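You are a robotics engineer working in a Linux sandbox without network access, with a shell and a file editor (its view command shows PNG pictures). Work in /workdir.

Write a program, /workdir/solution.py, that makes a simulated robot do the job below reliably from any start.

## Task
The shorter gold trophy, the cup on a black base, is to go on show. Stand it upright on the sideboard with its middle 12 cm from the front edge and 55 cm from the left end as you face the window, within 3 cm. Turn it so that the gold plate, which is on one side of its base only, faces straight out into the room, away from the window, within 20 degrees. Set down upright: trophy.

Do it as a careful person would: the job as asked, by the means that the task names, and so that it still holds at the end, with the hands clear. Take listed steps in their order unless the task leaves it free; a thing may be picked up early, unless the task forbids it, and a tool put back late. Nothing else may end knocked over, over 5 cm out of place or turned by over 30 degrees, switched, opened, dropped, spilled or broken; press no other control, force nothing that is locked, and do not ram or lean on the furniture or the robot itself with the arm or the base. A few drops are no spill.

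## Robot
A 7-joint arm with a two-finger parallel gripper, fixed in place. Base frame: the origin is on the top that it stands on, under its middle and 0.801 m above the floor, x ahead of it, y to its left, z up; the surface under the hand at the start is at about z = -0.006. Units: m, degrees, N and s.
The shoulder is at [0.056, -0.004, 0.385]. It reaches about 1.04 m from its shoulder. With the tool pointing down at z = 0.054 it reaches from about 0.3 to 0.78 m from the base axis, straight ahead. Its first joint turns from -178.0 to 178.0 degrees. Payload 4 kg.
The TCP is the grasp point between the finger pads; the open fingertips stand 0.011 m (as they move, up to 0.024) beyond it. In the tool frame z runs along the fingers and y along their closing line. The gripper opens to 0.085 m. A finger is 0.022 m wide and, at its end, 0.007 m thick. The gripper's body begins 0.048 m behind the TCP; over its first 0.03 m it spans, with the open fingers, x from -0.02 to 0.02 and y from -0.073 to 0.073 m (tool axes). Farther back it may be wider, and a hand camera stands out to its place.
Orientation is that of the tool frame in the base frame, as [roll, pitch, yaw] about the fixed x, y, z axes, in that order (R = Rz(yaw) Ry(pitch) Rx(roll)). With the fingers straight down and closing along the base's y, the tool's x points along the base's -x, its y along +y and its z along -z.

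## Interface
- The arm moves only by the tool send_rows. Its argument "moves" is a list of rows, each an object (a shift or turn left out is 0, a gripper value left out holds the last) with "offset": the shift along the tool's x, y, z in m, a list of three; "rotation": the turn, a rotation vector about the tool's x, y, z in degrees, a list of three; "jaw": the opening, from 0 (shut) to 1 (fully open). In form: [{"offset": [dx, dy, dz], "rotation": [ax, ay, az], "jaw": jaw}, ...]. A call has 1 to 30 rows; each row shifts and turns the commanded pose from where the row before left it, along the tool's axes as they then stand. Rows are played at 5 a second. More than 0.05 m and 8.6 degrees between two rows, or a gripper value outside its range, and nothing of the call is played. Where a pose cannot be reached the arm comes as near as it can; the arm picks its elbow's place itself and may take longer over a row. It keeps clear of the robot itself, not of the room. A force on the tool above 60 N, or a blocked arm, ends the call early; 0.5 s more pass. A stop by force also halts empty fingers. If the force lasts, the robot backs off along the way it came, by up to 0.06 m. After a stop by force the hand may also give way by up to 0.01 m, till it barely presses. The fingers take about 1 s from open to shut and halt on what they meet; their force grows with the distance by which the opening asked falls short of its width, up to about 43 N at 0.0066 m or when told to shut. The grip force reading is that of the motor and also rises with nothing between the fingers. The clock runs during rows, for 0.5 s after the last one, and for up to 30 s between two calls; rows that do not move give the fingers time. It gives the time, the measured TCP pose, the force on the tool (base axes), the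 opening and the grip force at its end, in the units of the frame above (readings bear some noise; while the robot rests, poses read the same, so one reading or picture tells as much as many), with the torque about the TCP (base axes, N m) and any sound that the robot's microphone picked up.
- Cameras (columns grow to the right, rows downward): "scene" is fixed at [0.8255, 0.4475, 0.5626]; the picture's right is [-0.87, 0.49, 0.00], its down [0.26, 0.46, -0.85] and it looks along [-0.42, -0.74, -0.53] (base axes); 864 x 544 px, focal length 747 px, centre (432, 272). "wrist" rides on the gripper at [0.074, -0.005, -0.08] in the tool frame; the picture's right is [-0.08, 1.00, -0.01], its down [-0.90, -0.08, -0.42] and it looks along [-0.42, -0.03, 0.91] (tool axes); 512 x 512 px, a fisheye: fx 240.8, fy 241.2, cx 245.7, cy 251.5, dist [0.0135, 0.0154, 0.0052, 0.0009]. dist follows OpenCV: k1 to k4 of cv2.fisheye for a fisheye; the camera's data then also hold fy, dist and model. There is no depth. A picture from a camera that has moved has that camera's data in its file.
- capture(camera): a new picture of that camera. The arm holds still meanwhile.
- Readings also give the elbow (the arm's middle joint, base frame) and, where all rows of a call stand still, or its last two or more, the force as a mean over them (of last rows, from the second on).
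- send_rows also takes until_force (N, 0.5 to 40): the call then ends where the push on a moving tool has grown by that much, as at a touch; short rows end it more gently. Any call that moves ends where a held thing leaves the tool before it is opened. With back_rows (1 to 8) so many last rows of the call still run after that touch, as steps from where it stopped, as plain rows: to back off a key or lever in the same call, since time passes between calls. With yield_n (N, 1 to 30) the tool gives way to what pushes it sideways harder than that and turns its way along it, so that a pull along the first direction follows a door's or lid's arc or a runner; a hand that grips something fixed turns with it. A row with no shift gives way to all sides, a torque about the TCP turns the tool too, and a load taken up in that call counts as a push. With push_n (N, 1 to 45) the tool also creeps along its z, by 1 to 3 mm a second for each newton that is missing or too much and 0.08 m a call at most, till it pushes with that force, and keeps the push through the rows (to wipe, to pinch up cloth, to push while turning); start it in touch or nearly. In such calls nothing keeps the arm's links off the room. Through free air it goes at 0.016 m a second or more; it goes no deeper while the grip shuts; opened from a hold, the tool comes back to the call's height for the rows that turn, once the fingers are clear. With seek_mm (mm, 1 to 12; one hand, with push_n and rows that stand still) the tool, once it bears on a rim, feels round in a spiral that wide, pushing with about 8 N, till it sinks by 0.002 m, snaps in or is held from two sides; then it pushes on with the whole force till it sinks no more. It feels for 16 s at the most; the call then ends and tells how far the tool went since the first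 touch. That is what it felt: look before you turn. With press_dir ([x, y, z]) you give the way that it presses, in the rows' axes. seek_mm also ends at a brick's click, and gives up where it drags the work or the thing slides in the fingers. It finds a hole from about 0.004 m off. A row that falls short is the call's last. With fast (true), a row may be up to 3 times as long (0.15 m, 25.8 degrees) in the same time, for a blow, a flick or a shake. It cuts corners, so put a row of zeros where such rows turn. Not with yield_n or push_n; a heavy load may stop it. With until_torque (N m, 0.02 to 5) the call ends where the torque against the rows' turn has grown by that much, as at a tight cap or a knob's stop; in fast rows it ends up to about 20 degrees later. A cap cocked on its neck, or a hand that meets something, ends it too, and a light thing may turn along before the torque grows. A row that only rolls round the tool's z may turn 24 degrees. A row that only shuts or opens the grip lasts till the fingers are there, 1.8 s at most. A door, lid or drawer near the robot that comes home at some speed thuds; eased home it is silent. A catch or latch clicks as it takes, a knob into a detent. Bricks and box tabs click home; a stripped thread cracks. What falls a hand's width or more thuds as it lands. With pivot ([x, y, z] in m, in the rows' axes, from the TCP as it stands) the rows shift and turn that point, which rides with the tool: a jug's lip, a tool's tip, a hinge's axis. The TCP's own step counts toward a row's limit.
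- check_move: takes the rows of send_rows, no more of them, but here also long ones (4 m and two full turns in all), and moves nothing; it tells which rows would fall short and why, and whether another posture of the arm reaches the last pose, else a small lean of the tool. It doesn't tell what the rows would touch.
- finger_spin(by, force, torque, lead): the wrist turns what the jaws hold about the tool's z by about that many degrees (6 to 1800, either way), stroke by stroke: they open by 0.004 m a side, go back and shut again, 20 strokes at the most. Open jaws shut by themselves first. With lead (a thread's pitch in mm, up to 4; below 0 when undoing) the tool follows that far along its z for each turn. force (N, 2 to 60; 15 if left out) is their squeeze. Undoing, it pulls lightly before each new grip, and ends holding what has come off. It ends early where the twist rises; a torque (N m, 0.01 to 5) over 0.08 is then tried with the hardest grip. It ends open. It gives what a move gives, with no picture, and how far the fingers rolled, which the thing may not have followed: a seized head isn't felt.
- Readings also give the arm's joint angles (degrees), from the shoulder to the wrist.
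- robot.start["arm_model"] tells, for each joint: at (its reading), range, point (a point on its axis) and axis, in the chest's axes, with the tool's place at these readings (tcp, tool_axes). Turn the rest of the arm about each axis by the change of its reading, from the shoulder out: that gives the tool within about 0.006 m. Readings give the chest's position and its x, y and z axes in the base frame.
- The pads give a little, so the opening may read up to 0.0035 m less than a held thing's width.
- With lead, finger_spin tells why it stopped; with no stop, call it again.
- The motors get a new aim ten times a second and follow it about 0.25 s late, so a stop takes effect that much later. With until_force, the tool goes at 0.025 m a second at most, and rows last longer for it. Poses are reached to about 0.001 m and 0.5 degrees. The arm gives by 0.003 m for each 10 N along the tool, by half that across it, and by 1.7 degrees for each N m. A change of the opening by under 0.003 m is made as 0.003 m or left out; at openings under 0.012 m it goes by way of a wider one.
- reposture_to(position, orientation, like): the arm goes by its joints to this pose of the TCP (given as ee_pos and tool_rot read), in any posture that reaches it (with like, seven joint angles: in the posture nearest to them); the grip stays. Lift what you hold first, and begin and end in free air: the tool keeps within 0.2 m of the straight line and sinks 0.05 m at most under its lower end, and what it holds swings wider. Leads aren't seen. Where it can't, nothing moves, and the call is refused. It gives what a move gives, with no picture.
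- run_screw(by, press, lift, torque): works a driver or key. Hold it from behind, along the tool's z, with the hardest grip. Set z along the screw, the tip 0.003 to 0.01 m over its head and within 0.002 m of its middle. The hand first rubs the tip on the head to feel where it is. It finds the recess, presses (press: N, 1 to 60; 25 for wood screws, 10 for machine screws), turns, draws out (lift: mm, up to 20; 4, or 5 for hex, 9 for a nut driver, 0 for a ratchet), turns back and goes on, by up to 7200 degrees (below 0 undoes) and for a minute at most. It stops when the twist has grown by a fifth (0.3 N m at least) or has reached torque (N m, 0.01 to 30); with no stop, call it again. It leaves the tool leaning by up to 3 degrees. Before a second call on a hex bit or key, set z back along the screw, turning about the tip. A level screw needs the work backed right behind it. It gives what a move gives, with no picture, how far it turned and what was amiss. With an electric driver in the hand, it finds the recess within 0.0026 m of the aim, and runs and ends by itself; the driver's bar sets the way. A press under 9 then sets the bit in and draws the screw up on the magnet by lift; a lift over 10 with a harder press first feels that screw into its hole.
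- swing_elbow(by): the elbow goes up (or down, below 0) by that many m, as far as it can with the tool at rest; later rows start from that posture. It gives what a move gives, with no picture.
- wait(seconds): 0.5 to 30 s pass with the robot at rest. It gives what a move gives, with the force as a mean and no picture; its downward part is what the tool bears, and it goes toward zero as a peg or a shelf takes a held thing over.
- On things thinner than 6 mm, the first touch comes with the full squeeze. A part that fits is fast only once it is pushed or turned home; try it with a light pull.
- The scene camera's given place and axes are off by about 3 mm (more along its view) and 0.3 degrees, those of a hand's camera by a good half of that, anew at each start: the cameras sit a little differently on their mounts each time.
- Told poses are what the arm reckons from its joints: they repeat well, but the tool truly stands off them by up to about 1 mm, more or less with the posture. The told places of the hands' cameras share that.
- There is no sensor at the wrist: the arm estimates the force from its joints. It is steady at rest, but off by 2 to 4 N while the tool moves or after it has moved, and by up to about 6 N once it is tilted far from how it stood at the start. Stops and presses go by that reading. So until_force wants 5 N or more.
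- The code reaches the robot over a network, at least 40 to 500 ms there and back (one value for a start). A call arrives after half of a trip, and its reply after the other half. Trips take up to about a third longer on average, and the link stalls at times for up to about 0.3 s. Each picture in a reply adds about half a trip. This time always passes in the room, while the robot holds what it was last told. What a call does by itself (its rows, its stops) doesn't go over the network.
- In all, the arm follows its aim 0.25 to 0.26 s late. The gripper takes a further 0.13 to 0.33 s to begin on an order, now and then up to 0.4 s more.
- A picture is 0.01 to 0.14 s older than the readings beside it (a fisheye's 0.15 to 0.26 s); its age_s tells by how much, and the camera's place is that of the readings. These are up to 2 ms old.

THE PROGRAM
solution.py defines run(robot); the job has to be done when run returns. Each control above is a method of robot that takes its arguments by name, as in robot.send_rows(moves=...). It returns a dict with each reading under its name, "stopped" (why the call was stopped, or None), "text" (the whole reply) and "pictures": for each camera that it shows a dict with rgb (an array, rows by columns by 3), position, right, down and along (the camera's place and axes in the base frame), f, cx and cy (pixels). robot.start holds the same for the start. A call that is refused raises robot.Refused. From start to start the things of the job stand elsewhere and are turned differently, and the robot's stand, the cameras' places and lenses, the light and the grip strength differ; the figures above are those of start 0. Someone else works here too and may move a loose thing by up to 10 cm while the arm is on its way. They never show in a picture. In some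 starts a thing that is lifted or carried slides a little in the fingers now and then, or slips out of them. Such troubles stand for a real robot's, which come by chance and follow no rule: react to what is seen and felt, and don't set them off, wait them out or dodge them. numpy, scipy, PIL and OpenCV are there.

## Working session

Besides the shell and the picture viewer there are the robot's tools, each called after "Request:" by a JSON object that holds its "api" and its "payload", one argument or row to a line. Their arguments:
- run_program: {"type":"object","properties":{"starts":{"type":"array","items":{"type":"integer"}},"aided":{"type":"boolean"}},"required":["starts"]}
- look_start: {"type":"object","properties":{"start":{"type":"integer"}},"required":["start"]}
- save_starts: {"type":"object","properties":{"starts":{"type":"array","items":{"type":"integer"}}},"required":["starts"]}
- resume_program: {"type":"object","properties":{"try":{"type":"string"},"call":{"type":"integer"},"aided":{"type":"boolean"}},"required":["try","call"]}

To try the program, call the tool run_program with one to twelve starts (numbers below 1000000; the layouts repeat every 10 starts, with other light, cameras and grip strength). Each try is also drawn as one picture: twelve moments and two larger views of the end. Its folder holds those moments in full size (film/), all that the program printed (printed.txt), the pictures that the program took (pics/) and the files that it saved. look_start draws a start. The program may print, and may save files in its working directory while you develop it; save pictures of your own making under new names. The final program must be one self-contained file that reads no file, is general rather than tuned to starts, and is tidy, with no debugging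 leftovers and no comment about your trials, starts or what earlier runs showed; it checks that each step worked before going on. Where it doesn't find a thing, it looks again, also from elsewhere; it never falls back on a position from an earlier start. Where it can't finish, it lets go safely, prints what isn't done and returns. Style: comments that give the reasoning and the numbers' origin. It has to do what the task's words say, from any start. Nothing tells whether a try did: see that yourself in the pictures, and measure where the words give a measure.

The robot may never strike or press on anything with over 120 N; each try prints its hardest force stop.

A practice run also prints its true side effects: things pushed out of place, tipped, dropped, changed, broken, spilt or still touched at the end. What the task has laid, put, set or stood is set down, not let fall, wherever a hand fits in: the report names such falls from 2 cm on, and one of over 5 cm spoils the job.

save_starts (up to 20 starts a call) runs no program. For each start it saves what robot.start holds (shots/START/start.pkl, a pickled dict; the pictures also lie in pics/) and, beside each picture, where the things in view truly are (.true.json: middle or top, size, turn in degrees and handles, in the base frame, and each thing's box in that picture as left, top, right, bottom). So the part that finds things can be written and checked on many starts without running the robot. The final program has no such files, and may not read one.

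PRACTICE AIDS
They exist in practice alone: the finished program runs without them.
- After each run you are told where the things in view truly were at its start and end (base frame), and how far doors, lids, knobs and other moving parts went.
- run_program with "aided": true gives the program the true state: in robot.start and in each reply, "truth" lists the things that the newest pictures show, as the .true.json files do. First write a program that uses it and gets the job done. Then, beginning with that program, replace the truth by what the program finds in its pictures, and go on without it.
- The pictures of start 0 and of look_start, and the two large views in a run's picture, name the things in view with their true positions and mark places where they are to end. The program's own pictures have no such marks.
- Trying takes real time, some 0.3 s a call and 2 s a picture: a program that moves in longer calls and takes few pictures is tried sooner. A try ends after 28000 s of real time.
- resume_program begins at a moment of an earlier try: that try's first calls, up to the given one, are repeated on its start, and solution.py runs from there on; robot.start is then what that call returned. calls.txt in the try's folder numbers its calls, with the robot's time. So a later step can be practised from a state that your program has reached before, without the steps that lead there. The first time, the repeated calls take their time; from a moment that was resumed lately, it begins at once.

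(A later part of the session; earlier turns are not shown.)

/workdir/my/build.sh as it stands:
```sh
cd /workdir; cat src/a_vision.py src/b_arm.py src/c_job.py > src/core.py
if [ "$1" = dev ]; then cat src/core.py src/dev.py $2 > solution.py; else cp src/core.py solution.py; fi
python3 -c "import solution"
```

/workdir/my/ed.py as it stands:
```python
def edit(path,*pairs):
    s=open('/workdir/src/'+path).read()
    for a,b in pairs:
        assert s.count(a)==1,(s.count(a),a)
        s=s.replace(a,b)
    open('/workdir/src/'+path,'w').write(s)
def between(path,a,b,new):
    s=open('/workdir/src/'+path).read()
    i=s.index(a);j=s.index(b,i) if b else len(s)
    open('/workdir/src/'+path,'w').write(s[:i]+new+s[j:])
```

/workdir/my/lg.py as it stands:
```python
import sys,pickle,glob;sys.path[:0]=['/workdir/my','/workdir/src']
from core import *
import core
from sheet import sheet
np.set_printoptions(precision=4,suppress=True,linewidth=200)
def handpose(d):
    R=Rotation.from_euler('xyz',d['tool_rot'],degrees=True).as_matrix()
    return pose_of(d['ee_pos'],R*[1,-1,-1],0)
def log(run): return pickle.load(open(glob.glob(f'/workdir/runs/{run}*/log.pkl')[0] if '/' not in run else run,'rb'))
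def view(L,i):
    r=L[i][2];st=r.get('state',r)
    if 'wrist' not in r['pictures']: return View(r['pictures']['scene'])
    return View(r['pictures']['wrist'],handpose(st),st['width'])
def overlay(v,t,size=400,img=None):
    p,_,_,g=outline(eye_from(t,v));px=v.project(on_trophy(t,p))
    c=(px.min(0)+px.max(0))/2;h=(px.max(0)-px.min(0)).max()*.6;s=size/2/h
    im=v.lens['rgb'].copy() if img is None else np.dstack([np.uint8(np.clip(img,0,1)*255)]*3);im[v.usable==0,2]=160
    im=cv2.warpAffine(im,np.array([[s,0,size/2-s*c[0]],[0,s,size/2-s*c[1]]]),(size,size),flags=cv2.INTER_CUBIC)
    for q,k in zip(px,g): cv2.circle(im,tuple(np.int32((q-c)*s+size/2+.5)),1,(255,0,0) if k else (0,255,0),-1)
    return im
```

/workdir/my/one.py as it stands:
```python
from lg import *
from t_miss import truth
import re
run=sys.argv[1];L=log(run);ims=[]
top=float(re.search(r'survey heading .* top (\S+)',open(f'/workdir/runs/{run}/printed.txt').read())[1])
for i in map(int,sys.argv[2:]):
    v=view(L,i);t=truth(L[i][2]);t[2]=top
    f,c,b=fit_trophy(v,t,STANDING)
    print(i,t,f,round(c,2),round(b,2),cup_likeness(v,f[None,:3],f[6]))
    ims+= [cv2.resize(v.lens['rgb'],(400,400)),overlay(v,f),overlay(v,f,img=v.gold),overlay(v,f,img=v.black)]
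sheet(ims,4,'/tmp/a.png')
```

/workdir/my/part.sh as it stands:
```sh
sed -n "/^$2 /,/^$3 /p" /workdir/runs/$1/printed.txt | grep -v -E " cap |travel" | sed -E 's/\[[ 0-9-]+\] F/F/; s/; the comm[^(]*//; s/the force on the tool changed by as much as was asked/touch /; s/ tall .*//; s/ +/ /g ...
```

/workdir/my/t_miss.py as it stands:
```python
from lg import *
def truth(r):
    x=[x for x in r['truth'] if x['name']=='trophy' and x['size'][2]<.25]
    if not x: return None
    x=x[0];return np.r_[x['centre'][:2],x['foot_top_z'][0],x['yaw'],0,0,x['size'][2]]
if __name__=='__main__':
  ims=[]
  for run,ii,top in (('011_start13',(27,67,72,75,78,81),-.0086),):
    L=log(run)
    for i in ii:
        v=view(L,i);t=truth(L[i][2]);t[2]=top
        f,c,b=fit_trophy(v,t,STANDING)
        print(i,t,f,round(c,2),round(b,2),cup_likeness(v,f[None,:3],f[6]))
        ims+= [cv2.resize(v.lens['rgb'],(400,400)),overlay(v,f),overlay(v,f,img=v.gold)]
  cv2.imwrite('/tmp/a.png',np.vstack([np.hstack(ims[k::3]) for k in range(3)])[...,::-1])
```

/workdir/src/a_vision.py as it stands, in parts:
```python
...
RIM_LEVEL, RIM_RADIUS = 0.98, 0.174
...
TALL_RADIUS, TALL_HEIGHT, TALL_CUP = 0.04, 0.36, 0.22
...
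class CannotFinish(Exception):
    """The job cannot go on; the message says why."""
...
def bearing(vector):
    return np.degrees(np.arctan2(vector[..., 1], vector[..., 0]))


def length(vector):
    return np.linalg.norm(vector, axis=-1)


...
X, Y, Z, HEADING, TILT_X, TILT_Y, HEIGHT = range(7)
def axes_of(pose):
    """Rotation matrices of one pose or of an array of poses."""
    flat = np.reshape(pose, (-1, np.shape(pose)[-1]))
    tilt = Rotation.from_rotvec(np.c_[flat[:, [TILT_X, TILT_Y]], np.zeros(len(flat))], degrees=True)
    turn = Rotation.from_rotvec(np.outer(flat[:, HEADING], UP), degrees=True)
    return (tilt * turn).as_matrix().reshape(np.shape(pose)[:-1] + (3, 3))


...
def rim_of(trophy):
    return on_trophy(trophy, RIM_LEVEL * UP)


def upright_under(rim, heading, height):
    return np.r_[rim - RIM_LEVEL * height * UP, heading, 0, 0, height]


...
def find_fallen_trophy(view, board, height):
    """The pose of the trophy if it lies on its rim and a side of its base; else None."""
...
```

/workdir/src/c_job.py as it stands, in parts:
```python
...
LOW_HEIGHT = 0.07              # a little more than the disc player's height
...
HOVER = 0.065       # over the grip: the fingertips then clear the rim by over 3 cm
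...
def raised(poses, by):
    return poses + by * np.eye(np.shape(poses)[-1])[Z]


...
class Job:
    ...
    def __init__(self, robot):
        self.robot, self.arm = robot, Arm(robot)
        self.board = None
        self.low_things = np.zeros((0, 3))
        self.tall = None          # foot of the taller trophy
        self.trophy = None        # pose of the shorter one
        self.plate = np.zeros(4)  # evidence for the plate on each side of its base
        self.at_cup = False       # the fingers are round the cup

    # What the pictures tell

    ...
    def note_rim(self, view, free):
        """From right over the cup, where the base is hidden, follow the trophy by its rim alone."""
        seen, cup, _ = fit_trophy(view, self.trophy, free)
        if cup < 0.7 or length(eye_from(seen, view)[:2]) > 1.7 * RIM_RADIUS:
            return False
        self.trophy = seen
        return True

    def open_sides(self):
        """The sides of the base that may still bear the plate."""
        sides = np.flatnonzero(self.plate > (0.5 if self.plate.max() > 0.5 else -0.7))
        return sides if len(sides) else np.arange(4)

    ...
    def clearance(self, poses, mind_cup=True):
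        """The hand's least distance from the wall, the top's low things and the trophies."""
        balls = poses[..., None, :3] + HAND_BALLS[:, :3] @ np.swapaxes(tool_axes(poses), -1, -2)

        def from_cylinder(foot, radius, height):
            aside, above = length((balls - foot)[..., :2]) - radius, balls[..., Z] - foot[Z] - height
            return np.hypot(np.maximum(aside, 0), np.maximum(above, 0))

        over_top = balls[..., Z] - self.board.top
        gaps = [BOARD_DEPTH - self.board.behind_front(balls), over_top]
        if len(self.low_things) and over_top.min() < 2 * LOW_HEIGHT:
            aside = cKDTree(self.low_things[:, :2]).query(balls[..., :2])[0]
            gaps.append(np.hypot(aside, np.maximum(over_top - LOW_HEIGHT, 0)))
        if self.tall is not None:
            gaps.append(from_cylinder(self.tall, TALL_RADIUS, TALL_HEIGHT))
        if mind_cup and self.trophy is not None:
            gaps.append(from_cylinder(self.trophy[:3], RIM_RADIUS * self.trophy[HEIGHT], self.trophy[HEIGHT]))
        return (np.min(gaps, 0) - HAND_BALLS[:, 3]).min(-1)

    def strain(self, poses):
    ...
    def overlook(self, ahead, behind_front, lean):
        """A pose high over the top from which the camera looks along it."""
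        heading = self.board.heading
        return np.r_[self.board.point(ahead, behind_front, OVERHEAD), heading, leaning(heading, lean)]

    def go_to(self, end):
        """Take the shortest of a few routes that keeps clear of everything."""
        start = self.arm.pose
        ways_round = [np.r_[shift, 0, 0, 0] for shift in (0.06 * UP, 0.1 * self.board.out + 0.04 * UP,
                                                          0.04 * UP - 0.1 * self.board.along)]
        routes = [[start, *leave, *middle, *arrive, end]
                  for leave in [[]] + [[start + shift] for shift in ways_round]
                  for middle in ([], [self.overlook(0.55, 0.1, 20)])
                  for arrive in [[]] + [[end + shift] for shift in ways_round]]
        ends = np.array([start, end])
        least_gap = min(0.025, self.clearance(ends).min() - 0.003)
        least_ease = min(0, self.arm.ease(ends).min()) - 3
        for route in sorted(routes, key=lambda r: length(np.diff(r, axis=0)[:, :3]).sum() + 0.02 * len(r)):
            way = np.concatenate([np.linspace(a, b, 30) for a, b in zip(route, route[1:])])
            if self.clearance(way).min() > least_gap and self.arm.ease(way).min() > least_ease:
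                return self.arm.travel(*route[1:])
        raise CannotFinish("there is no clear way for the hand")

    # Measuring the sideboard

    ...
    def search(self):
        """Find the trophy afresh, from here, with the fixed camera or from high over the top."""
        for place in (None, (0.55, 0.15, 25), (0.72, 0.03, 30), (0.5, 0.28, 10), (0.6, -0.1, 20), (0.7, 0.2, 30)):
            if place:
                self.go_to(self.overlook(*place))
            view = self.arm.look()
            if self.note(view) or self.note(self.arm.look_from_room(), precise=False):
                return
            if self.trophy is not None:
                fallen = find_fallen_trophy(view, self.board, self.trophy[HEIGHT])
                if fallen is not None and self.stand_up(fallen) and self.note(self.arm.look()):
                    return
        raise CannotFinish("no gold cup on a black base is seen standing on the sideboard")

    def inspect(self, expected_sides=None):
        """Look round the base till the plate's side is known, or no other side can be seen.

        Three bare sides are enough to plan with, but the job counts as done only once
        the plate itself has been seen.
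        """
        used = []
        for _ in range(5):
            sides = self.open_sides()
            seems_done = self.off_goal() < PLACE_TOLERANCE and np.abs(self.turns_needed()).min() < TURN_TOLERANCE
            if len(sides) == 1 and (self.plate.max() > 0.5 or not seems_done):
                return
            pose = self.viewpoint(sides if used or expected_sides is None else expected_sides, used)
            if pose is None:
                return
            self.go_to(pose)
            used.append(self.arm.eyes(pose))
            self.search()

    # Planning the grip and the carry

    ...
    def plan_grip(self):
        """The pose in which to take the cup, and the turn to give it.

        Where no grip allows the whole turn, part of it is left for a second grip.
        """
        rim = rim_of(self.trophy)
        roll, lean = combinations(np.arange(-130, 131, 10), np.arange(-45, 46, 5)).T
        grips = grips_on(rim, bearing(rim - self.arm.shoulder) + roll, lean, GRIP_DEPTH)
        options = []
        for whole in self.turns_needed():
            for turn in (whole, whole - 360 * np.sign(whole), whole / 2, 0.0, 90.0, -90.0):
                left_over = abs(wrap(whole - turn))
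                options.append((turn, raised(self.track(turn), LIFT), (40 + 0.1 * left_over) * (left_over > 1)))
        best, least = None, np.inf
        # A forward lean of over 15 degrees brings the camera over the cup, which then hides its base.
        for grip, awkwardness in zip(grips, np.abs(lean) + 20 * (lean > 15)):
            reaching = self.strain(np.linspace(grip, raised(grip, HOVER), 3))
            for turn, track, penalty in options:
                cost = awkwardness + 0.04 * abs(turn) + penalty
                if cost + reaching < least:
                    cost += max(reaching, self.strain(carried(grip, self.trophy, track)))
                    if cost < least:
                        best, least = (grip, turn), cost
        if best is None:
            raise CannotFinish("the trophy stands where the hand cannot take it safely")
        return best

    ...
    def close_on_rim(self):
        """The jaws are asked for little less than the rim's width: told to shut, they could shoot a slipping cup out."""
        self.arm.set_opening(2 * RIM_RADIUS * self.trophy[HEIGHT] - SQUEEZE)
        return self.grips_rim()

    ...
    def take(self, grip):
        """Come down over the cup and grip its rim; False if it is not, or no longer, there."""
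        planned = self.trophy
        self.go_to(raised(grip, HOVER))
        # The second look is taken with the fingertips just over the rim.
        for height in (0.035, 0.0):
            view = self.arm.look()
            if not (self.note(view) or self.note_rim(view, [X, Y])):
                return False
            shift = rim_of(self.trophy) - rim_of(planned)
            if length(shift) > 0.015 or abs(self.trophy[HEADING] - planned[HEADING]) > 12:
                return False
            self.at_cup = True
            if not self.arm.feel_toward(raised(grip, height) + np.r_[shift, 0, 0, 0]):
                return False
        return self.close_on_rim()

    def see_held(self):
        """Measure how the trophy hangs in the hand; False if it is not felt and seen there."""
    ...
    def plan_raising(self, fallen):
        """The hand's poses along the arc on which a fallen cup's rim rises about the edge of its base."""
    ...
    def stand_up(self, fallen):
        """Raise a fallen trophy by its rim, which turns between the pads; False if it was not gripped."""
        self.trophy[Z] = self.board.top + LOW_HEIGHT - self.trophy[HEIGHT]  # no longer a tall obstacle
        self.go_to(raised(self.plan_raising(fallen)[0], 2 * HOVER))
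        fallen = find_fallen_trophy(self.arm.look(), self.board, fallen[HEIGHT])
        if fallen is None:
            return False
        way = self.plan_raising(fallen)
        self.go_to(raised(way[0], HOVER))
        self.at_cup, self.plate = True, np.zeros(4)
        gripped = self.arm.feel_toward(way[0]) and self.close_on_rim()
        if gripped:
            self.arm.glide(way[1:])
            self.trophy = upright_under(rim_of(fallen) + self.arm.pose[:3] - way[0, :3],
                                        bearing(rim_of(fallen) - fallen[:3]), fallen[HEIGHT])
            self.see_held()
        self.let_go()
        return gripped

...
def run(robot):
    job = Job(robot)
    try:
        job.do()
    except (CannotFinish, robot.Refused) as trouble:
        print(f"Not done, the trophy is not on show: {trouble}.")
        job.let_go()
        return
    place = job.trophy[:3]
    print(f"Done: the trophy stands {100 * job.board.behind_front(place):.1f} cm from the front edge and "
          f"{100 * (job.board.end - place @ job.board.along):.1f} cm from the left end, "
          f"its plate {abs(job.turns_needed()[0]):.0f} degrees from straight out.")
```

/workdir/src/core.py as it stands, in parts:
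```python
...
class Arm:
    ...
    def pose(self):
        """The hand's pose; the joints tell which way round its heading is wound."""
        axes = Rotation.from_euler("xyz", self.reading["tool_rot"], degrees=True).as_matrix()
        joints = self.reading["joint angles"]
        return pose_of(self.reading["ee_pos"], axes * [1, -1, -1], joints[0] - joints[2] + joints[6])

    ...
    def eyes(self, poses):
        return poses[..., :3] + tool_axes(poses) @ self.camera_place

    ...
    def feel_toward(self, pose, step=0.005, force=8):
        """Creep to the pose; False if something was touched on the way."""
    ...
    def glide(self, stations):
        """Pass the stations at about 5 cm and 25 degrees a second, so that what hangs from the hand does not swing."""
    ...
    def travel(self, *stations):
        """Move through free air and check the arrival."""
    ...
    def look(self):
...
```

View /tmp/a.png

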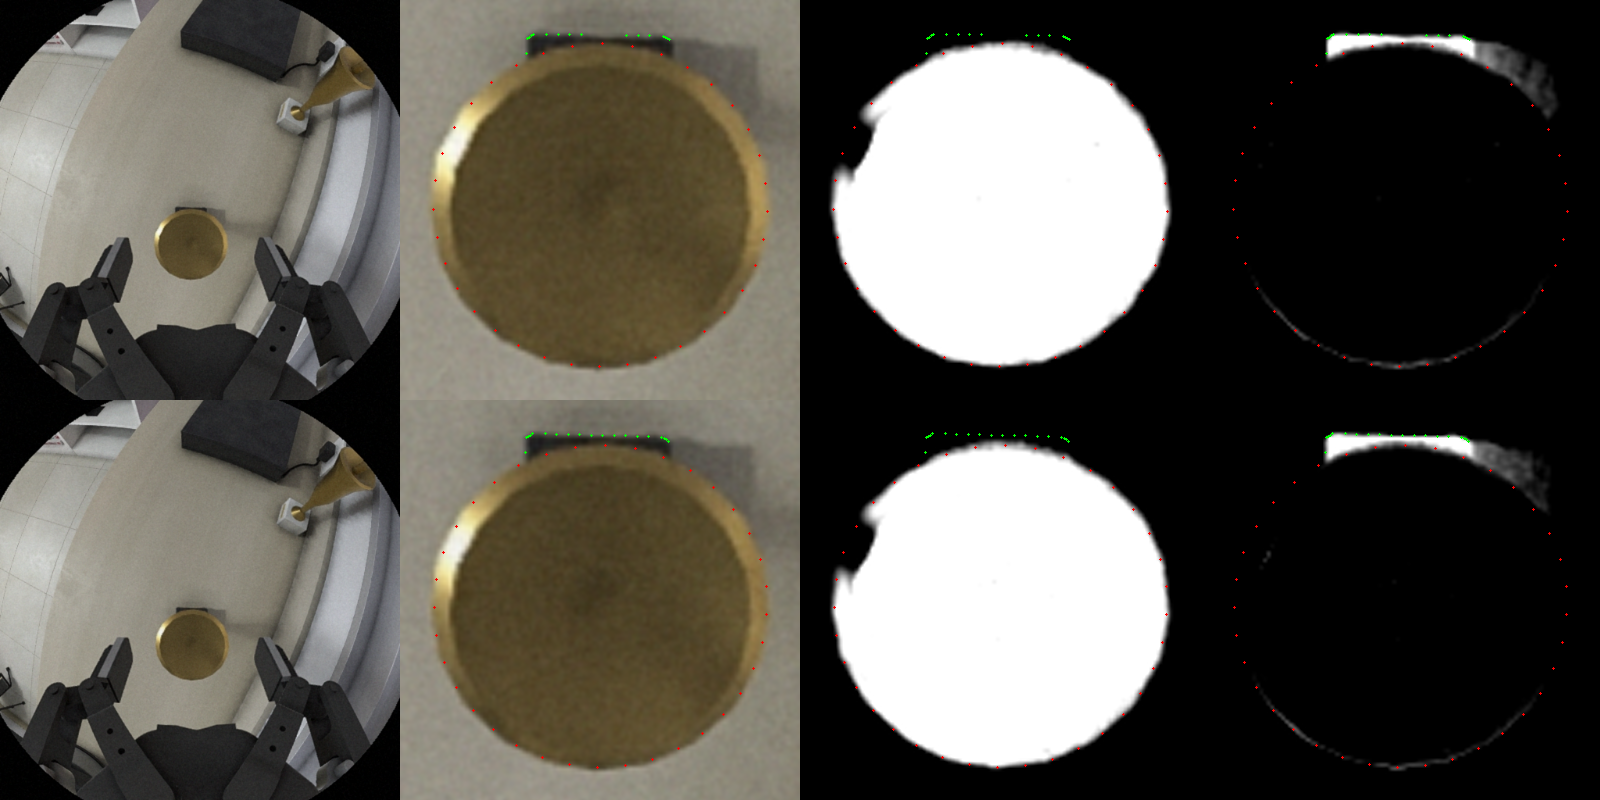

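```bash
cd /workdir/my && sed -i 's/" cap |travel"/" cap |travel|^ *$"/' part.sh && python3 - <<'E'
from ed import *
edit('c_job.py',
('self.note_rim(view, [X, Y])):','self.note_rim(view, [X, Y, HEIGHT])):'),
('''        """Take the shortest of a few routes that keeps clear of everything."""''','''        """Take the shortest of a few routes that keeps clear of everything; False if none does."""'''),
('''                return self.arm.travel(*route[1:])
        raise CannotFinish("there is no clear way for the hand")
''','''                self.arm.travel(*route[1:])
                return True
        return False
'''),
('''            if place:
                self.go_to(self.overlook(*place))
''','''            if place and not self.go_to(self.overlook(*place)):
                continue
'''),
('''        for _ in range(5):
            sides = self.open_sides()''','''        for _ in range(6):
            sides = self.open_sides()'''),
('''            self.go_to(pose)
            used.append(self.arm.eyes(pose))
            self.search()
''','''            used.append(self.arm.eyes(pose))
            if self.go_to(pose):
                self.search()
'''),
('''        self.go_to(raised(grip, HOVER))
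''','''        self.tried_grips.append(grip)
        if not self.go_to(raised(grip, HOVER)):
            return False
'''),
('''        self.at_cup = False       # the fingers are round the cup
''','''        self.at_cup = False       # the fingers are round the cup
        self.tried_grips = []
'''),
('''        best, least = None, np.inf
        # A forward lean of over 15 degrees brings the camera over the cup, which then hides its base.
        for grip, awkwardness in zip(grips, np.abs(lean) + 20 * (lean > 15)):
''','''        # A forward lean of over 15 degrees brings the camera over the cup, which then hides its base.
        awkward = np.abs(lean) + 20 * (lean > 15)
        for tried in self.tried_grips:  # what got nowhere from this very place is not simply repeated
            awkward += 10 * (np.abs(grips - tried) < [0.02, 0.02, 0.02, 25, 12, 12]).all(1)
        best, least = None, np.inf
        for grip, awkwardness in zip(grips, awkward):
'''),
('''        self.trophy[Z] = self.board.top + LOW_HEIGHT - self.trophy[HEIGHT]  # no longer a tall obstacle
        self.go_to(raised(self.plan_raising(fallen)[0], 2 * HOVER))
        fallen = find_fallen_trophy(self.arm.look(), self.board, fallen[HEIGHT])
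        if fallen is None:
            return False
        way = self.plan_raising(fallen)
        self.go_to(raised(way[0], HOVER))
        self.at_cup, self.plate = True, np.zeros(4)
        gripped = self.arm.feel_toward(way[0]) and self.close_on_rim()
        if gripped:
            self.arm.glide(way[1:])
            self.trophy = upright_under(rim_of(fallen) + self.arm.pose[:3] - way[0, :3],
                                        bearing(rim_of(fallen) - fallen[:3]), fallen[HEIGHT])
            self.see_held()
''','''        self.trophy, self.plate = fallen, np.zeros(4)
        if not self.go_to(raised(self.plan_raising(fallen)[0], 2 * HOVER)):
            return False
        fallen = find_fallen_trophy(self.arm.look(), self.board, fallen[HEIGHT])
        if fallen is None:
            return False
        way = self.plan_raising(fallen)
        self.trophy, self.at_cup = fallen, True
        gripped = self.go_to(raised(way[0], HOVER)) and self.arm.feel_toward(way[0]) and self.close_on_rim()
        if gripped:
            self.arm.glide(way[1:])
            self.trophy = upright_under(rim_of(fallen) + self.arm.pose[:3] - way[0, :3], fallen[HEADING], fallen[HEIGHT])
            self.see_held()
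'''),
('''        if mind_cup and self.trophy is not None:
            gaps.append(from_cylinder(self.trophy[:3], RIM_RADIUS * self.trophy[HEIGHT], self.trophy[HEIGHT]))
''','''        if mind_cup and self.trophy is not None:
            height = self.trophy[HEIGHT]
            gaps.append(from_cylinder((balls - self.trophy[:3]) @ axes_of(self.trophy), RIM_RADIUS * height, height))
'''),
('''        def from_cylinder(foot, radius, height):
            aside, above = length((balls - foot)[..., :2]) - radius, balls[..., Z] - foot[Z] - height
            return np.hypot(np.maximum(aside, 0), np.maximum(above, 0))
''','''        def from_cylinder(offsets, radius, height):
            return np.hypot(np.maximum(length(offsets[..., :2]) - radius, 0), np.maximum(offsets[..., Z] - height, 0))
'''),
('from_cylinder(self.tall, TALL_RADIUS','from_cylinder(balls - self.tall, TALL_RADIUS'),
)
E
sh build.sh dev
```

```text
(no output)
```

Request:
{"api": "run_program", "payload": {
  "starts": [21,22,23,24,26,27,28,29,30,31,32,35],
  "aided": true
}}

```text
start 21: the program ran to its end; ended at 65 s after 30 calls; force stops 0; side effects: none; picture: runs/013_start21/film.png
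truly, at the start (base frame, m): trophy middle [0.528, 0.463, 0.096], turned 146.0 degrees; trophy middle [0.654, 0.37, 0.162], turned -136.0 degrees; disc player cord middle [0.749, 0.482, 0.007]; disc player plug middle [0.811, 0.474, 0.064], turned -136.0 degrees
truly, at the end (base frame, m): trophy middle [0.388, 0.518, 0.096], turned -136.0 degrees; disc player power button middle [0.53, 0.633, 0.028], slid to -0.0 (shut 0.0, open 0.003); disc player play button middle [0.555, 0.657, 0.028], slid to -0.0 (shut 0.0, open 0.003); disc player eject button middle [0.617, 0.718, 0.028], slid to -0.0 (shut 0.0, open 0.003); disc player middle [0.715, 0.656, 0.026], turned -136.0 degrees; trophy middle [0.654, 0.37, 0.162], turned -136.0 degrees
truly, parts that move: disc player power button slides from 0 (shut) to 3 (open) mm: -0 at the start, -0 to -0 on the way, -0 at the end; disc player play button slides from 0 (shut) to 3 (open) mm: -0 at the start, -0 to -0 on the way, -0 at the end; disc player eject button slides from 0 (shut) to 3 (open) mm: -0 at the start, -0 to -0 on the way, -0 at the end; louvred window shutter slides from 0 (shut) to 560 (open) mm: 0 at the start, 0 to 0 on the way, 0 at the end; disc tray slides from 0 (shut) to 148 (open) mm: 0 at the start, 0 to 0 on the way, 0 at the end

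start 22: the program ran to its end; ended at 74 s after 35 calls; force stops 0; side effects: none; picture: runs/013_start22/film.png
truly, at the start (base frame, m): trophy middle [0.521, 0.234, 0.091], turned -53.0 degrees; sideboard top top [0.104, -0.02, -0.007], turned -139.0 degrees; trophy middle [0.747, 0.283, 0.157], turned -139.0 degrees; disc player power button middle [0.639, 0.553, 0.023], slid to -0.0 (shut 0.0, open 0.003); disc player play button middle [0.665, 0.576, 0.023], slid to -0.0 (shut 0.0, open 0.003)
truly, at the end (base frame, m): trophy middle [0.492, 0.447, 0.091], turned -139.0 degrees; disc player power button middle [0.639, 0.553, 0.023], slid to -0.0 (shut 0.0, open 0.003); disc player play button middle [0.665, 0.576, 0.023], slid to -0.0 (shut 0.0, open 0.003)
truly, parts that move: disc player power button slides from 0 (shut) to 3 (open) mm: -0 at the start, -0 to -0 on the way, -0 at the end; disc player play button slides from 0 (shut) to 3 (open) mm: -0 at the start, -0 to -0 on the way, -0 at the end; disc player eject button slides from 0 (shut) to 3 (open) mm: -0 at the start, -0 to -0 on the way, -0 at the end; louvred window shutter slides from 0 (shut) to 560 (open) mm: 0 at the start, 0 to 0 on the way, 0 at the end

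start 23: the program ran to its end; ended at 71 s after 31 calls; force stops 0; side effects: none; picture: runs/013_start23/film.png
truly, at the start (base frame, m): trophy middle [0.592, 0.537, 0.096], turned -102.0 degrees; sideboard top top [0.128, 0.011, -0.001], turned -137.0 degrees
truly, at the end (base frame, m): trophy middle [0.496, 0.493, 0.096], turned -137.0 degrees; disc player power button middle [0.639, 0.604, 0.029], slid to -0.0 (shut 0.0, open 0.003); disc player play button middle [0.664, 0.628, 0.029], slid to -0.0 (shut 0.0, open 0.003)
truly, parts that move: disc player power button slides from 0 (shut) to 3 (open) mm: -0 at the start, -0 to -0 on the way, -0 at the end; disc player play button slides from 0 (shut) to 3 (open) mm: -0 at the start, -0 to -0 on the way, -0 at the end; disc player eject button slides from 0 (shut) to 3 (open) mm: -0 at the start, -0 to -0 on the way, -0 at the end; disc tray slides from 0 (shut) to 148 (open) mm: 0 at the start, 0 to 0 on the way, 0 at the end

start 24: the program ran to its end; ended at 101 s after 46 calls; force stops 0; side effects: none; picture: runs/013_start24/film.png
truly, at the start (base frame, m): trophy middle [0.444, 0.641, 0.101], turned 159.0 degrees
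truly, at the end (base frame, m): trophy middle [0.391, 0.509, 0.101], turned -132.0 degrees; disc player power button middle [0.528, 0.632, 0.027], slid to -0.0 (shut 0.0, open 0.003); disc player play button middle [0.551, 0.658, 0.027], slid to -0.0 (shut 0.0, open 0.003)
truly, parts that move: disc player power button slides from 0 (shut) to 3 (open) mm: -0 at the start, -0 to -0 on the way, -0 at the end; disc player play button slides from 0 (shut) to 3 (open) mm: -0 at the start, -0 to -0 on the way, -0 at the end; disc player eject button slides from 0 (shut) to 3 (open) mm: -0 at the start, -0 to -0 on the way, -0 at the end; louvred window shutter slides from 0 (shut) to 560 (open) mm: 0 at the start, 0 to 0 on the way, 0 at the end; disc tray slides from 0 (shut) to 148 (open) mm: 0 at the start, 0 to 0 on the way, 0 at the end

start 26: the program ran to its end; ended at 70 s after 33 calls; force stops 0; side effects: none; picture: runs/013_start26/film.png
truly, at the start (base frame, m): trophy middle [0.542, 0.342, 0.083], turned -94.0 degrees; sideboard top top [0.09, -0.064, -0.01], turned -135.0 degrees; disc player power button middle [0.581, 0.546, 0.02], slid to -0.0 (shut 0.0, open 0.003)
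truly, at the end (base frame, m): trophy middle [0.444, 0.43, 0.083], turned -135.0 degrees; sideboard top top [0.09, -0.064, -0.01], turned -135.0 degrees; disc player play button middle [0.606, 0.571, 0.02], slid to -0.0 (shut 0.0, open 0.003); disc player eject button middle [0.667, 0.632, 0.02], slid to -0.0 (shut 0.0, open 0.003)
truly, parts that move: disc player power button slides from 0 (shut) to 3 (open) mm: -0 at the start, -0 to -0 on the way, -0 at the end; louvred window shutter slides from 0 (shut) to 560 (open) mm: 0 at the start, 0 to 0 on the way, 0 at the end; disc player play button slides from 0 (shut) to 3 (open) mm: -0 at the start, -0 to -0 on the way, -0 at the end; disc tray slides from 0 (shut) to 148 (open) mm: 0 at the start, 0 to 0 on the way, 0 at the end; disc player eject button slides from 0 (shut) to 3 (open) mm: -0 at the start, -0 to -0 on the way, -0 at the end

start 27: the program ran to its end; ended at 71 s after 32 calls; force stops 0; side effects: none; picture: runs/013_start27/film.png
truly, at the start (base frame, m): trophy middle [0.528, 0.187, 0.086], turned -46.0 degrees
truly, at the end (base frame, m): trophy middle [0.651, 0.151, 0.086], turned -173.0 degrees; sideboard top top [0.071, -0.019, -0.009], turned -173.0 degrees; disc player power button middle [0.834, 0.156, 0.021], slid to -0.0 (shut 0.0, open 0.003); disc player play button middle [0.869, 0.16, 0.021], slid to -0.0 (shut 0.0, open 0.003)
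truly, parts that move: louvred window shutter slides from 0 (shut) to 560 (open) mm: 0 at the start, 0 to 0 on the way, 0 at the end; disc player power button slides from 0 (shut) to 3 (open) mm: -0 at the start, -0 to -0 on the way, -0 at the end; disc player play button slides from 0 (shut) to 3 (open) mm: -0 at the start, -0 to -0 on the way, -0 at the end

start 28: the program ran to its end; ended at 112 s after 55 calls; force stops 0; side effects: none; picture: runs/013_start28/film.png
truly, at the start (base frame, m): trophy middle [0.513, 0.215, 0.096], turned -165.0 degrees; trophy middle [0.655, 0.34, 0.161], turned -136.0 degrees
truly, at the end (base frame, m): trophy middle [0.391, 0.485, 0.096], turned -137.0 degrees; disc player eject button middle [0.618, 0.687, 0.027], slid to -0.0 (shut 0.0, open 0.003)
truly, parts that move: louvred window shutter slides from 0 (shut) to 560 (open) mm: 0 at the start, 0 to 0 on the way, 0 at the end; disc player power button slides from 0 (shut) to 3 (open) mm: -0 at the start, -0 to -0 on the way, -0 at the end; disc player play button slides from 0 (shut) to 3 (open) mm: -0 at the start, -0 to -0 on the way, -0 at the end; disc player eject button slides from 0 (shut) to 3 (open) mm: -0 at the start, -0 to -0 on the way, -0 at the end; disc tray slides from 0 (shut) to 148 (open) mm: 0 at the start, 0 to 0 on the way, 0 at the end

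start 29: the program ran to its end; ended at 69 s after 32 calls; force stops 0; side effects: none; picture: runs/013_start29/film.png
truly, at the start (base frame, m): trophy middle [0.522, 0.331, 0.087], turned -168.0 degrees; sideboard top top [0.092, -0.011, -0.007], turned -131.0 degrees; trophy middle [0.687, 0.378, 0.15], turned -131.0 degrees
truly, at the end (base frame, m): trophy middle [0.411, 0.504, 0.087], turned -131.0 degrees; disc player power button middle [0.543, 0.63, 0.023], slid to -0.0 (shut 0.0, open 0.003); disc player play button middle [0.566, 0.656, 0.023], slid to -0.0 (shut 0.0, open 0.003); disc player eject button middle [0.623, 0.721, 0.023], slid to -0.0 (shut 0.0, open 0.003); disc player middle [0.726, 0.668, 0.021], turned -131.0 degrees; trophy middle [0.687, 0.378, 0.15], turned -131.0 degrees
truly, parts that move: disc player power button slides from 0 (shut) to 3 (open) mm: -0 at the start, -0 to -0 on the way, -0 at the end; disc player play button slides from 0 (shut) to 3 (open) mm: -0 at the start, -0 to -0 on the way, -0 at the end; louvred window shutter slides from 0 (shut) to 560 (open) mm: 0 at the start, 0 to 0 on the way, 0 at the end; disc player eject button slides from 0 (shut) to 3 (open) mm: -0 at the start, -0 to -0 on the way, -0 at the end

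start 30: the program ran to its end; ended at 105 s after 51 calls; force stops 0; side effects: none; picture: runs/013_start30/film.png
truly, at the start (base frame, m): trophy middle [0.531, -0.16, 0.085], turned 109.0 degrees; sideboard top top [0.114, -0.081, -0.006], turned 179.0 degrees
truly, at the end (base frame, m): trophy middle [0.711, 0.013, 0.085], turned 180.0 degrees; sideboard top top [0.114, -0.081, -0.006], turned 179.0 degrees; disc player play button middle [0.928, -0.004, 0.024], slid to -0.0 (shut 0.0, open 0.003); disc player eject button middle [1.015, -0.005, 0.024], slid to -0.0 (shut 0.0, open 0.003)
truly, parts that move: louvred window shutter slides from 0 (shut) to 560 (open) mm: 0 at the start, 0 to 0 on the way, 0 at the end; disc player play button slides from 0 (shut) to 3 (open) mm: -0 at the start, -0 to -0 on the way, -0 at the end; disc player eject button slides from 0 (shut) to 3 (open) mm: -0 at the start, -0 to -0 on the way, -0 at the end

start 31: the program ran to its end; ended at 69 s after 31 calls; force stops 0; side effects: none; picture: runs/013_start31/film.png
truly, at the start (base frame, m): trophy middle [0.528, 0.463, 0.096], turned 146.0 degrees
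truly, at the end (base frame, m): trophy middle [0.389, 0.523, 0.096], turned -136.0 degrees; disc player power button middle [0.53, 0.633, 0.028], slid to -0.0 (shut 0.0, open 0.003); disc player play button middle [0.555, 0.657, 0.028], slid to -0.0 (shut 0.0, open 0.003); disc player eject button middle [0.617, 0.718, 0.028], slid to -0.0 (shut 0.0, open 0.003)
truly, parts that move: disc player power button slides from 0 (shut) to 3 (open) mm: -0 at the start, -0 to -0 on the way, -0 at the end; louvred window shutter slides from 0 (shut) to 560 (open) mm: 0 at the start, 0 to 0 on the way, 0 at the end; disc player play button slides from 0 (shut) to 3 (open) mm: -0 at the start, -0 to -0 on the way, -0 at the end; disc player eject button slides from 0 (shut) to 3 (open) mm: -0 at the start, -0 to -0 on the way, -0 at the end; disc tray slides from 0 (shut) to 148 (open) mm: 0 at the start, 0 to 0 on the way, 0 at the end

start 32: the program ran to its end; ended at 88 s after 36 calls; force stops 0; side effects: none; picture: runs/013_start32/film.png
truly, at the start (base frame, m): trophy middle [0.521, 0.234, 0.091], turned -53.0 degrees; sideboard top top [0.104, -0.02, -0.007], turned -139.0 degrees; trophy middle [0.747, 0.283, 0.157], turned -139.0 degrees
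truly, at the end (base frame, m): trophy middle [0.492, 0.452, 0.091], turned -139.0 degrees; sideboard top top [0.104, -0.02, -0.007], turned -139.0 degrees; disc player power button middle [0.639, 0.553, 0.023], slid to -0.0 (shut 0.0, open 0.003); disc player play button middle [0.665, 0.576, 0.023], slid to -0.0 (shut 0.0, open 0.003); disc player eject button middle [0.731, 0.632, 0.023], slid to -0.0 (shut 0.0, open 0.003)
truly, parts that move: disc player power button slides from 0 (shut) to 3 (open) mm: -0 at the start, -0 to -0 on the way, -0 at the end; disc player play button slides from 0 (shut) to 3 (open) mm: -0 at the start, -0 to -0 on the way, -0 at the end; disc player eject button slides from 0 (shut) to 3 (open) mm: -0 at the start, -0 to -0 on the way, -0 at the end; louvred window shutter slides from 0 (shut) to 560 (open) mm: 0 at the start, 0 to 0 on the way, 0 at the end

start 35: the program ran to its end; ended at 140 s after 71 calls; force stops 0; side effects: none; picture: runs/013_start35/film.png
truly, at the start (base frame, m): trophy middle [0.461, 0.648, 0.1], turned -43.0 degrees; sideboard top top [0.102, 0.061, -0.003], turned -135.0 degrees; trophy middle [0.717, 0.417, 0.17], turned -135.0 degrees
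truly, at the end (base frame, m): trophy middle [0.451, 0.561, 0.1], turned -133.0 degrees; disc player power button middle [0.586, 0.676, 0.027], slid to -0.0 (shut 0.0, open 0.003); disc player play button middle [0.611, 0.701, 0.027], slid to -0.0 (shut 0.0, open 0.003)
truly, parts that move: disc player power button slides from 0 (shut) to 3 (open) mm: -0 at the start, -0 to -0 on the way, -0 at the end; disc player play button slides from 0 (shut) to 3 (open) mm: -0 at the start, -0 to -0 on the way, -0 at the end; disc player eject button slides from 0 (shut) to 3 (open) mm: -0 at the start, -0 to -0 on the way, -0 at the end; disc tray slides from 0 (shut) to 148 (open) mm: 0 at the start, 0 to 0 on the way, 0 at the end
```

```bash
cd /workdir && python3 my/sum.py 013 | sed 's/the trophy stands//; s/ cm from the front edge and/,/; s/ cm from the left end, its plate/,/; s/ degrees from straight out.//'
```

```text
21 G .... Done:  12.3, 55.0, 1
22 G ..... Done:  12.2, 55.4, 0
23 G ..... Done:  11.9, 54.9, 0
24 G . slide(1,4) G ... Done:  12.1, 54.9, 1
26 G .... Done:  13.1, 55.4, 1
27 G ..... Done:  12.1, 54.8, 0
28 G G slide(2,3) G ...... Done:  12.2, 54.9, 0
29 G ..... Done:  11.9, 54.8, 0
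30 G . TILT10@21 slide(7,8) . G ..... Done:  12.5, 55.0, 1
31 G .... Done:  12.1, 54.8, 1
32 G ..... Done:  11.7, 55.0, 2
35 G . slide(5,9) G . slide(1,10) G slide(-1,3) G slide(-3,2) . Done:  12.3, 54.4, 1
```

```bash
cd /workdir && sh my/part.sh 013_start28 9 24;  sh my/part.sh 013_start30 17 30; sh my/part.sh 013_start35 17 30
```

```text
 > note True [ 0.5162 0.2156 -0.0065 14.7389 0. 0. 0.1948] plate [0. 1. 0. 0.]
 > note True [ 0.5151 0.2157 -0.0065 17.1183 0. 0. 0.1947] plate [ 0. 1.15 -0.96 0. ]
 > note True [ 0.5206 0.2054 -0.0065 18.9964 0. 0. 0.1846] plate [ 0. 1.15 -0.96 0. ]
 > note True [ 0.5161 0.2135 -0.0065 16.3671 0. 0. 0.1952] plate [ 0. 1.7 -0.96 0. ]
 > note False [ 0.5161 0.2135 -0.0065 16.3671 0. 0. 0.1952] plate [ 0. 1.7 -0.96 0. ]
 > note True [ 0.514 0.2118 -0.0065 13.0263 0. 0. 0.1925] plate [ 0. 1.7 -0.96 0. ]
 > survey heading 44.27 front 0.1956 end 1.1707 top -0.0065 goal [ 0.3917 0.4874 -0.0065] low 1034
 > plan_grip (array([ 0.5166, 0.2092, 0.1718, 135.0198, -14.1372, -14.147 ]), np.float64(31.243837696267178)) gap 0.031
10  21 25.0 [0.5164, 0.2084, 0.2374] F [-1.5, 1.6, -0.8] 0.0853 0.0 ([0.513, 0.215, 0.096], -165.0, 0, [-0.003, 0.194])
 > note True [ 0.5174 0.2139 -0.0065 8.0498 0. 0. 0.1961] plate [ 0. 1.7 -0.96 0. ]
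12  10 28.4 [0.5197, 0.2116, 0.2098] F [1.0, 1.7, -2.3] 0.0853 0.1 ([0.513, 0.215, 0.096], -165.0, 0, [-0.003, 0.194])
 > note True [ 0.5177 0.2134 -0.0065 -0.3998 0. 0. 0.1966] plate [ 0. 1.7 -0.96 0. ]
14  6 31.1 [0.5198, 0.2116, 0.2098] F [0.9, 1.7, -2.3] 0.0853 0.1 ([0.513, 0.215, 0.096], -165.0, 0, [-0.003, 0.194])
15  7 33.1 [0.5196, 0.2112, 0.2407] F [0.4, 0.4, -1.9] 0.0853 0.0 ([0.513, 0.215, 0.096], -165.0, 0, [-0.003, 0.194])
 > note True [ 0.5173 0.214 -0.0065 13.6592 0. 0. 0.1959] plate [ 0. 0. -0. 0.]
17  9 36.4 [0.4477, 0.3361, 0.2489] F [-0.9, -0.6, -1.0] 0.0853 0.1 ([0.513, 0.215, 0.096], -165.0, 0, [-0.003, 0.194])
 > note True [ 0.5165 0.2142 -0.0065 16.7296 0. 0. 0.1958] plate [ 0. 1. -0. 0.]
 > plan_grip (array([ 0.5192, 0.2115, 0.175 , 135.1402, -14.1075, -14.1767]), np.float64(27.54053778521032)) gap 0.031
19  9 39.8 [0.5183, 0.2115, 0.24] F [-0.1, -0.1, 0.1] 0.0853 0.0 ([0.513, 0.215, 0.096], -165.0, 0, [-0.003, 0.194])
 > note True [ 0.5171 0.2142 -0.0065 14.2522 0. 0. 0.196 ] plate [ 0. 1. -0. 0.]
21  10 43.2 [0.52, 0.2111, 0.2102] F [0.3, 0.6, -1.0] 0.0853 0.1 ([0.513, 0.215, 0.096], -165.0, 0, [-0.003, 0.194])
 > note True [ 0.5176 0.2137 -0.0065 10.7367 0. 0. 0.1965] plate [ 0. 1. -0. 0.]
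23  11 46.9 [0.5202, 0.2112, 0.1757] F [0.1, 0.9, 0.7] 0.0853 0.1 ([0.513, 0.215, 0.096], -165.0, 0, [-0.003, 0.194])
24  6 49.5 [0.52, 0.2109, 0.176] F [0.0, 0.8, 1.0] 0.0673 16.6 ([0.514, 0.216, 0.096], -165.0, 1, [-0.003, 0.194])

17  11 39.4 [0.5327, -0.158, 0.1606] F [-0.7, 1.3, 0.2] 0.0852 0.0 ([0.531, -0.16, 0.085], 109.0, 0, [-0.006, 0.177])
18  6 42.2 [0.5328, -0.1579, 0.1608] F [-0.9, 1.5, 0.4] 0.0628 17.0 ([0.531, -0.16, 0.085], 109.0, 0, [-0.006, 0.177])
19  7 44.2 [0.5334, -0.1579, 0.1757] F [-1.5, 2.5, -2.4] 0.0624 19.6 ([0.531, -0.16, 0.098], 106.0, 0, [0.007, 0.189])
 > see_held True [ 0.5322 -0.1582 0.0043 106.1103 0.0893 0.5088 0.1829] rim [ 0. -0.0006 -0.0078]
21  14 48.1 [0.5776, -0.1137, 0.1817] F [-0.4, 1.8, 5.9] 0.0628 20.4 ([0.561, -0.133, 0.09], 110.0, 10, [-0.007, 0.187])
 > see_held True [ 0.5523 -0.1427 -0.0025 110.4904 -7.4304 6.751 0.1829] rim [ 0.0073 -0.0007 0.0076]
23  10 51.1 [0.5553, -0.138, 0.1837] F [0.1, 2.9, -2.4] 0.0628 20.7 ([0.55, -0.145, 0.089], 110.0, 1, [-0.003, 0.181])
 > see_held True [ 0.5521 -0.1428 -0.0044 110.3015 0.0266 -0.054 0.1829] rim [ 0.0074 -0.0007 0.0077]
25  13 53.3 [0.555, -0.1381, 0.1802] F [1.1, 2.9, -1.5] 0.0628 20.0 stopped in row 6: touch ([0.55, -0.145, 0.086], 110.0, 0, [-0.006, 0.177])
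26  6 56.0 [0.5546, -0.1385, 0.1804] F [1.0, 3.3, 0.9] 0.0852 0.1 ([0.551, -0.145, 0.085], 110.0, 0, [-0.006, 0.177])
27  8 58.2 [0.5545, -0.138, 0.225] F [-0.4, 1.8, -1.4] 0.0852 0.0 ([0.551, -0.145, 0.085], 110.0, 0, [-0.006, 0.177])
 > note True [ 0.5535 -0.1423 -0.0079 111.0547 0. 0. 0.1827] plate [ 0. -0.86 0. 1. ]
 > plan_grip (array([ 0.5535, -0.1423, 0.1601, -136.0724, -0. , 0. ]), np.float64(68.24391407972672)) gap 0.083
29  6 60.9 [0.5539, -0.1434, 0.2251] F [-0.2, 2.1, -0.6] 0.0852 0.0 ([0.551, -0.145, 0.085], 110.0, 0, [-0.006, 0.177])

17  10 39.4 [0.4632, 0.6479, 0.2213] F [2.3, 0.0, -0.7] 0.0853 0.1 ([0.461, 0.648, 0.1], -43.0, 0, [-0.003, 0.203])
 > note True [ 0.462 0.645 -0.0073 44.0854 0. 0. 0.2084] plate [ 0. 0. 1.32 -1. ]
19  12 43.0 [0.4631, 0.6469, 0.186] F [0.9, 0.7, -0.6] 0.0853 0.0 ([0.461, 0.648, 0.1], -43.0, 0, [-0.003, 0.203])
20  6 45.8 [0.4628, 0.6471, 0.1862] F [0.4, 0.9, -0.2] 0.0704 15.6 ([0.462, 0.648, 0.1], -43.0, 0, [-0.003, 0.204])
21  7 48.2 [0.4636, 0.6471, 0.2012] F [1.6, -0.3, -3.2] 0.0704 18.2 ([0.462, 0.648, 0.115], -43.0, 0, [0.012, 0.218])
 > see_held True [ 0.4614 0.6433 0.0053 47.792 -0.3978 0.7117 0.2084] rim [ 0.0004 0.0015 -0.0085]
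23  15 52.0 [0.4554, 0.6028, 0.2058] F [0.5, 2.6, 1.9] 0.0711 18.1 ([0.465, 0.612, 0.102], -63.0, 3, [-0.003, 0.208])
 > see_held True [ 0.4685 0.6124 -0.0056 27.2511 1.949 -1.8197 0.2084] rim [0.0047 0.0013 0.0091]
25  11 54.0 [0.4562, 0.6025, 0.2057] F [0.3, 1.9, 0.5] 0.0711 17.6 stopped in row 6: touch ([0.466, 0.611, 0.102], -63.0, 3, [-0.003, 0.207])
26  6 56.6 [0.4558, 0.6018, 0.2052] F [0.4, 1.3, 0.2] 0.0853 0.1 ([0.468, 0.615, 0.1], -61.0, 0, [-0.003, 0.203])
27  8 58.8 [0.4554, 0.6022, 0.2512] F [1.2, 0.4, -0.6] 0.0853 0.1 ([0.468, 0.615, 0.1], -61.0, 0, [-0.003, 0.203])
 > note False [ 0.4685 0.6124 -0.0073 27.2511 0. 0. 0.2084] plate [ 0. 0. 1.32 -1. ]
 > note True [ 0.4685 0.6124 -0.0073 27.2511 0. 0. 0.2084] plate [ 0. -1. 2.06 -1. ]
 > plan_grip (array([ 0.4696, 0.614 , 0.1861, 56.2901, 8.3186, -5.5499]), np.float64(-71.82772981878921)) gap 0.176
30  8 62.4 [0.4694, 0.6137, 0.2507] F [1.6, -1.3, -1.6] 0.0853 0.1 ([0.468, 0.615, 0.1], -61.0, 0, [-0.003, 0.203])
```

```bash
cd /workdir/my && sed -i 's/f,c,b=fit_trophy(v,t,STANDING)/g=find_trophy(v,top);print(fit_trophy(v,t,STANDING));f,c,b=fit_trophy(v,t if g is None else g,STANDING)/; s/overlay(v,f,img=v.gold)/overlay(v,f,img=v.light)/' one.py && python3 one.py 013_start28 11 13 3
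```

```text
(array([   0.5172,    0.2141,   -0.0065, -165.1696,    0.    ,    0.    ,    0.1961]), np.float64(1.0), np.float64(0.6111111111111112))
11 [   0.513     0.215    -0.0065 -165.        0.        0.        0.196 ] [  0.5172   0.2141  -0.0065 104.7067   0.       0.       0.1961] 1.0 0.61 (array([0.9115]), array([1.]))
(array([   0.5176,    0.2135,   -0.0065, -163.9531,    0.    ,    0.    ,    0.1966]), np.float64(1.0), np.float64(0.5454545454545454))
13 [   0.513     0.215    -0.0065 -165.        0.        0.        0.196 ] [ 0.5177  0.2135 -0.0065 16.0131  0.      0.      0.1965] 1.0 0.54 (array([0.9549]), array([1.]))
(array([   0.5195,    0.2063,   -0.0065, -165.9305,    0.    ,    0.    ,    0.1858]), np.float64(0.9428571428571428), np.float64(0.38961038961038963))
3 [   0.513     0.215    -0.0065 -165.        0.        0.        0.196 ] [ 0.5197  0.2061 -0.0065 14.0915  0.      0.      0.1855] 0.92 0.36 (array([0.8674]), array([0.]))
```

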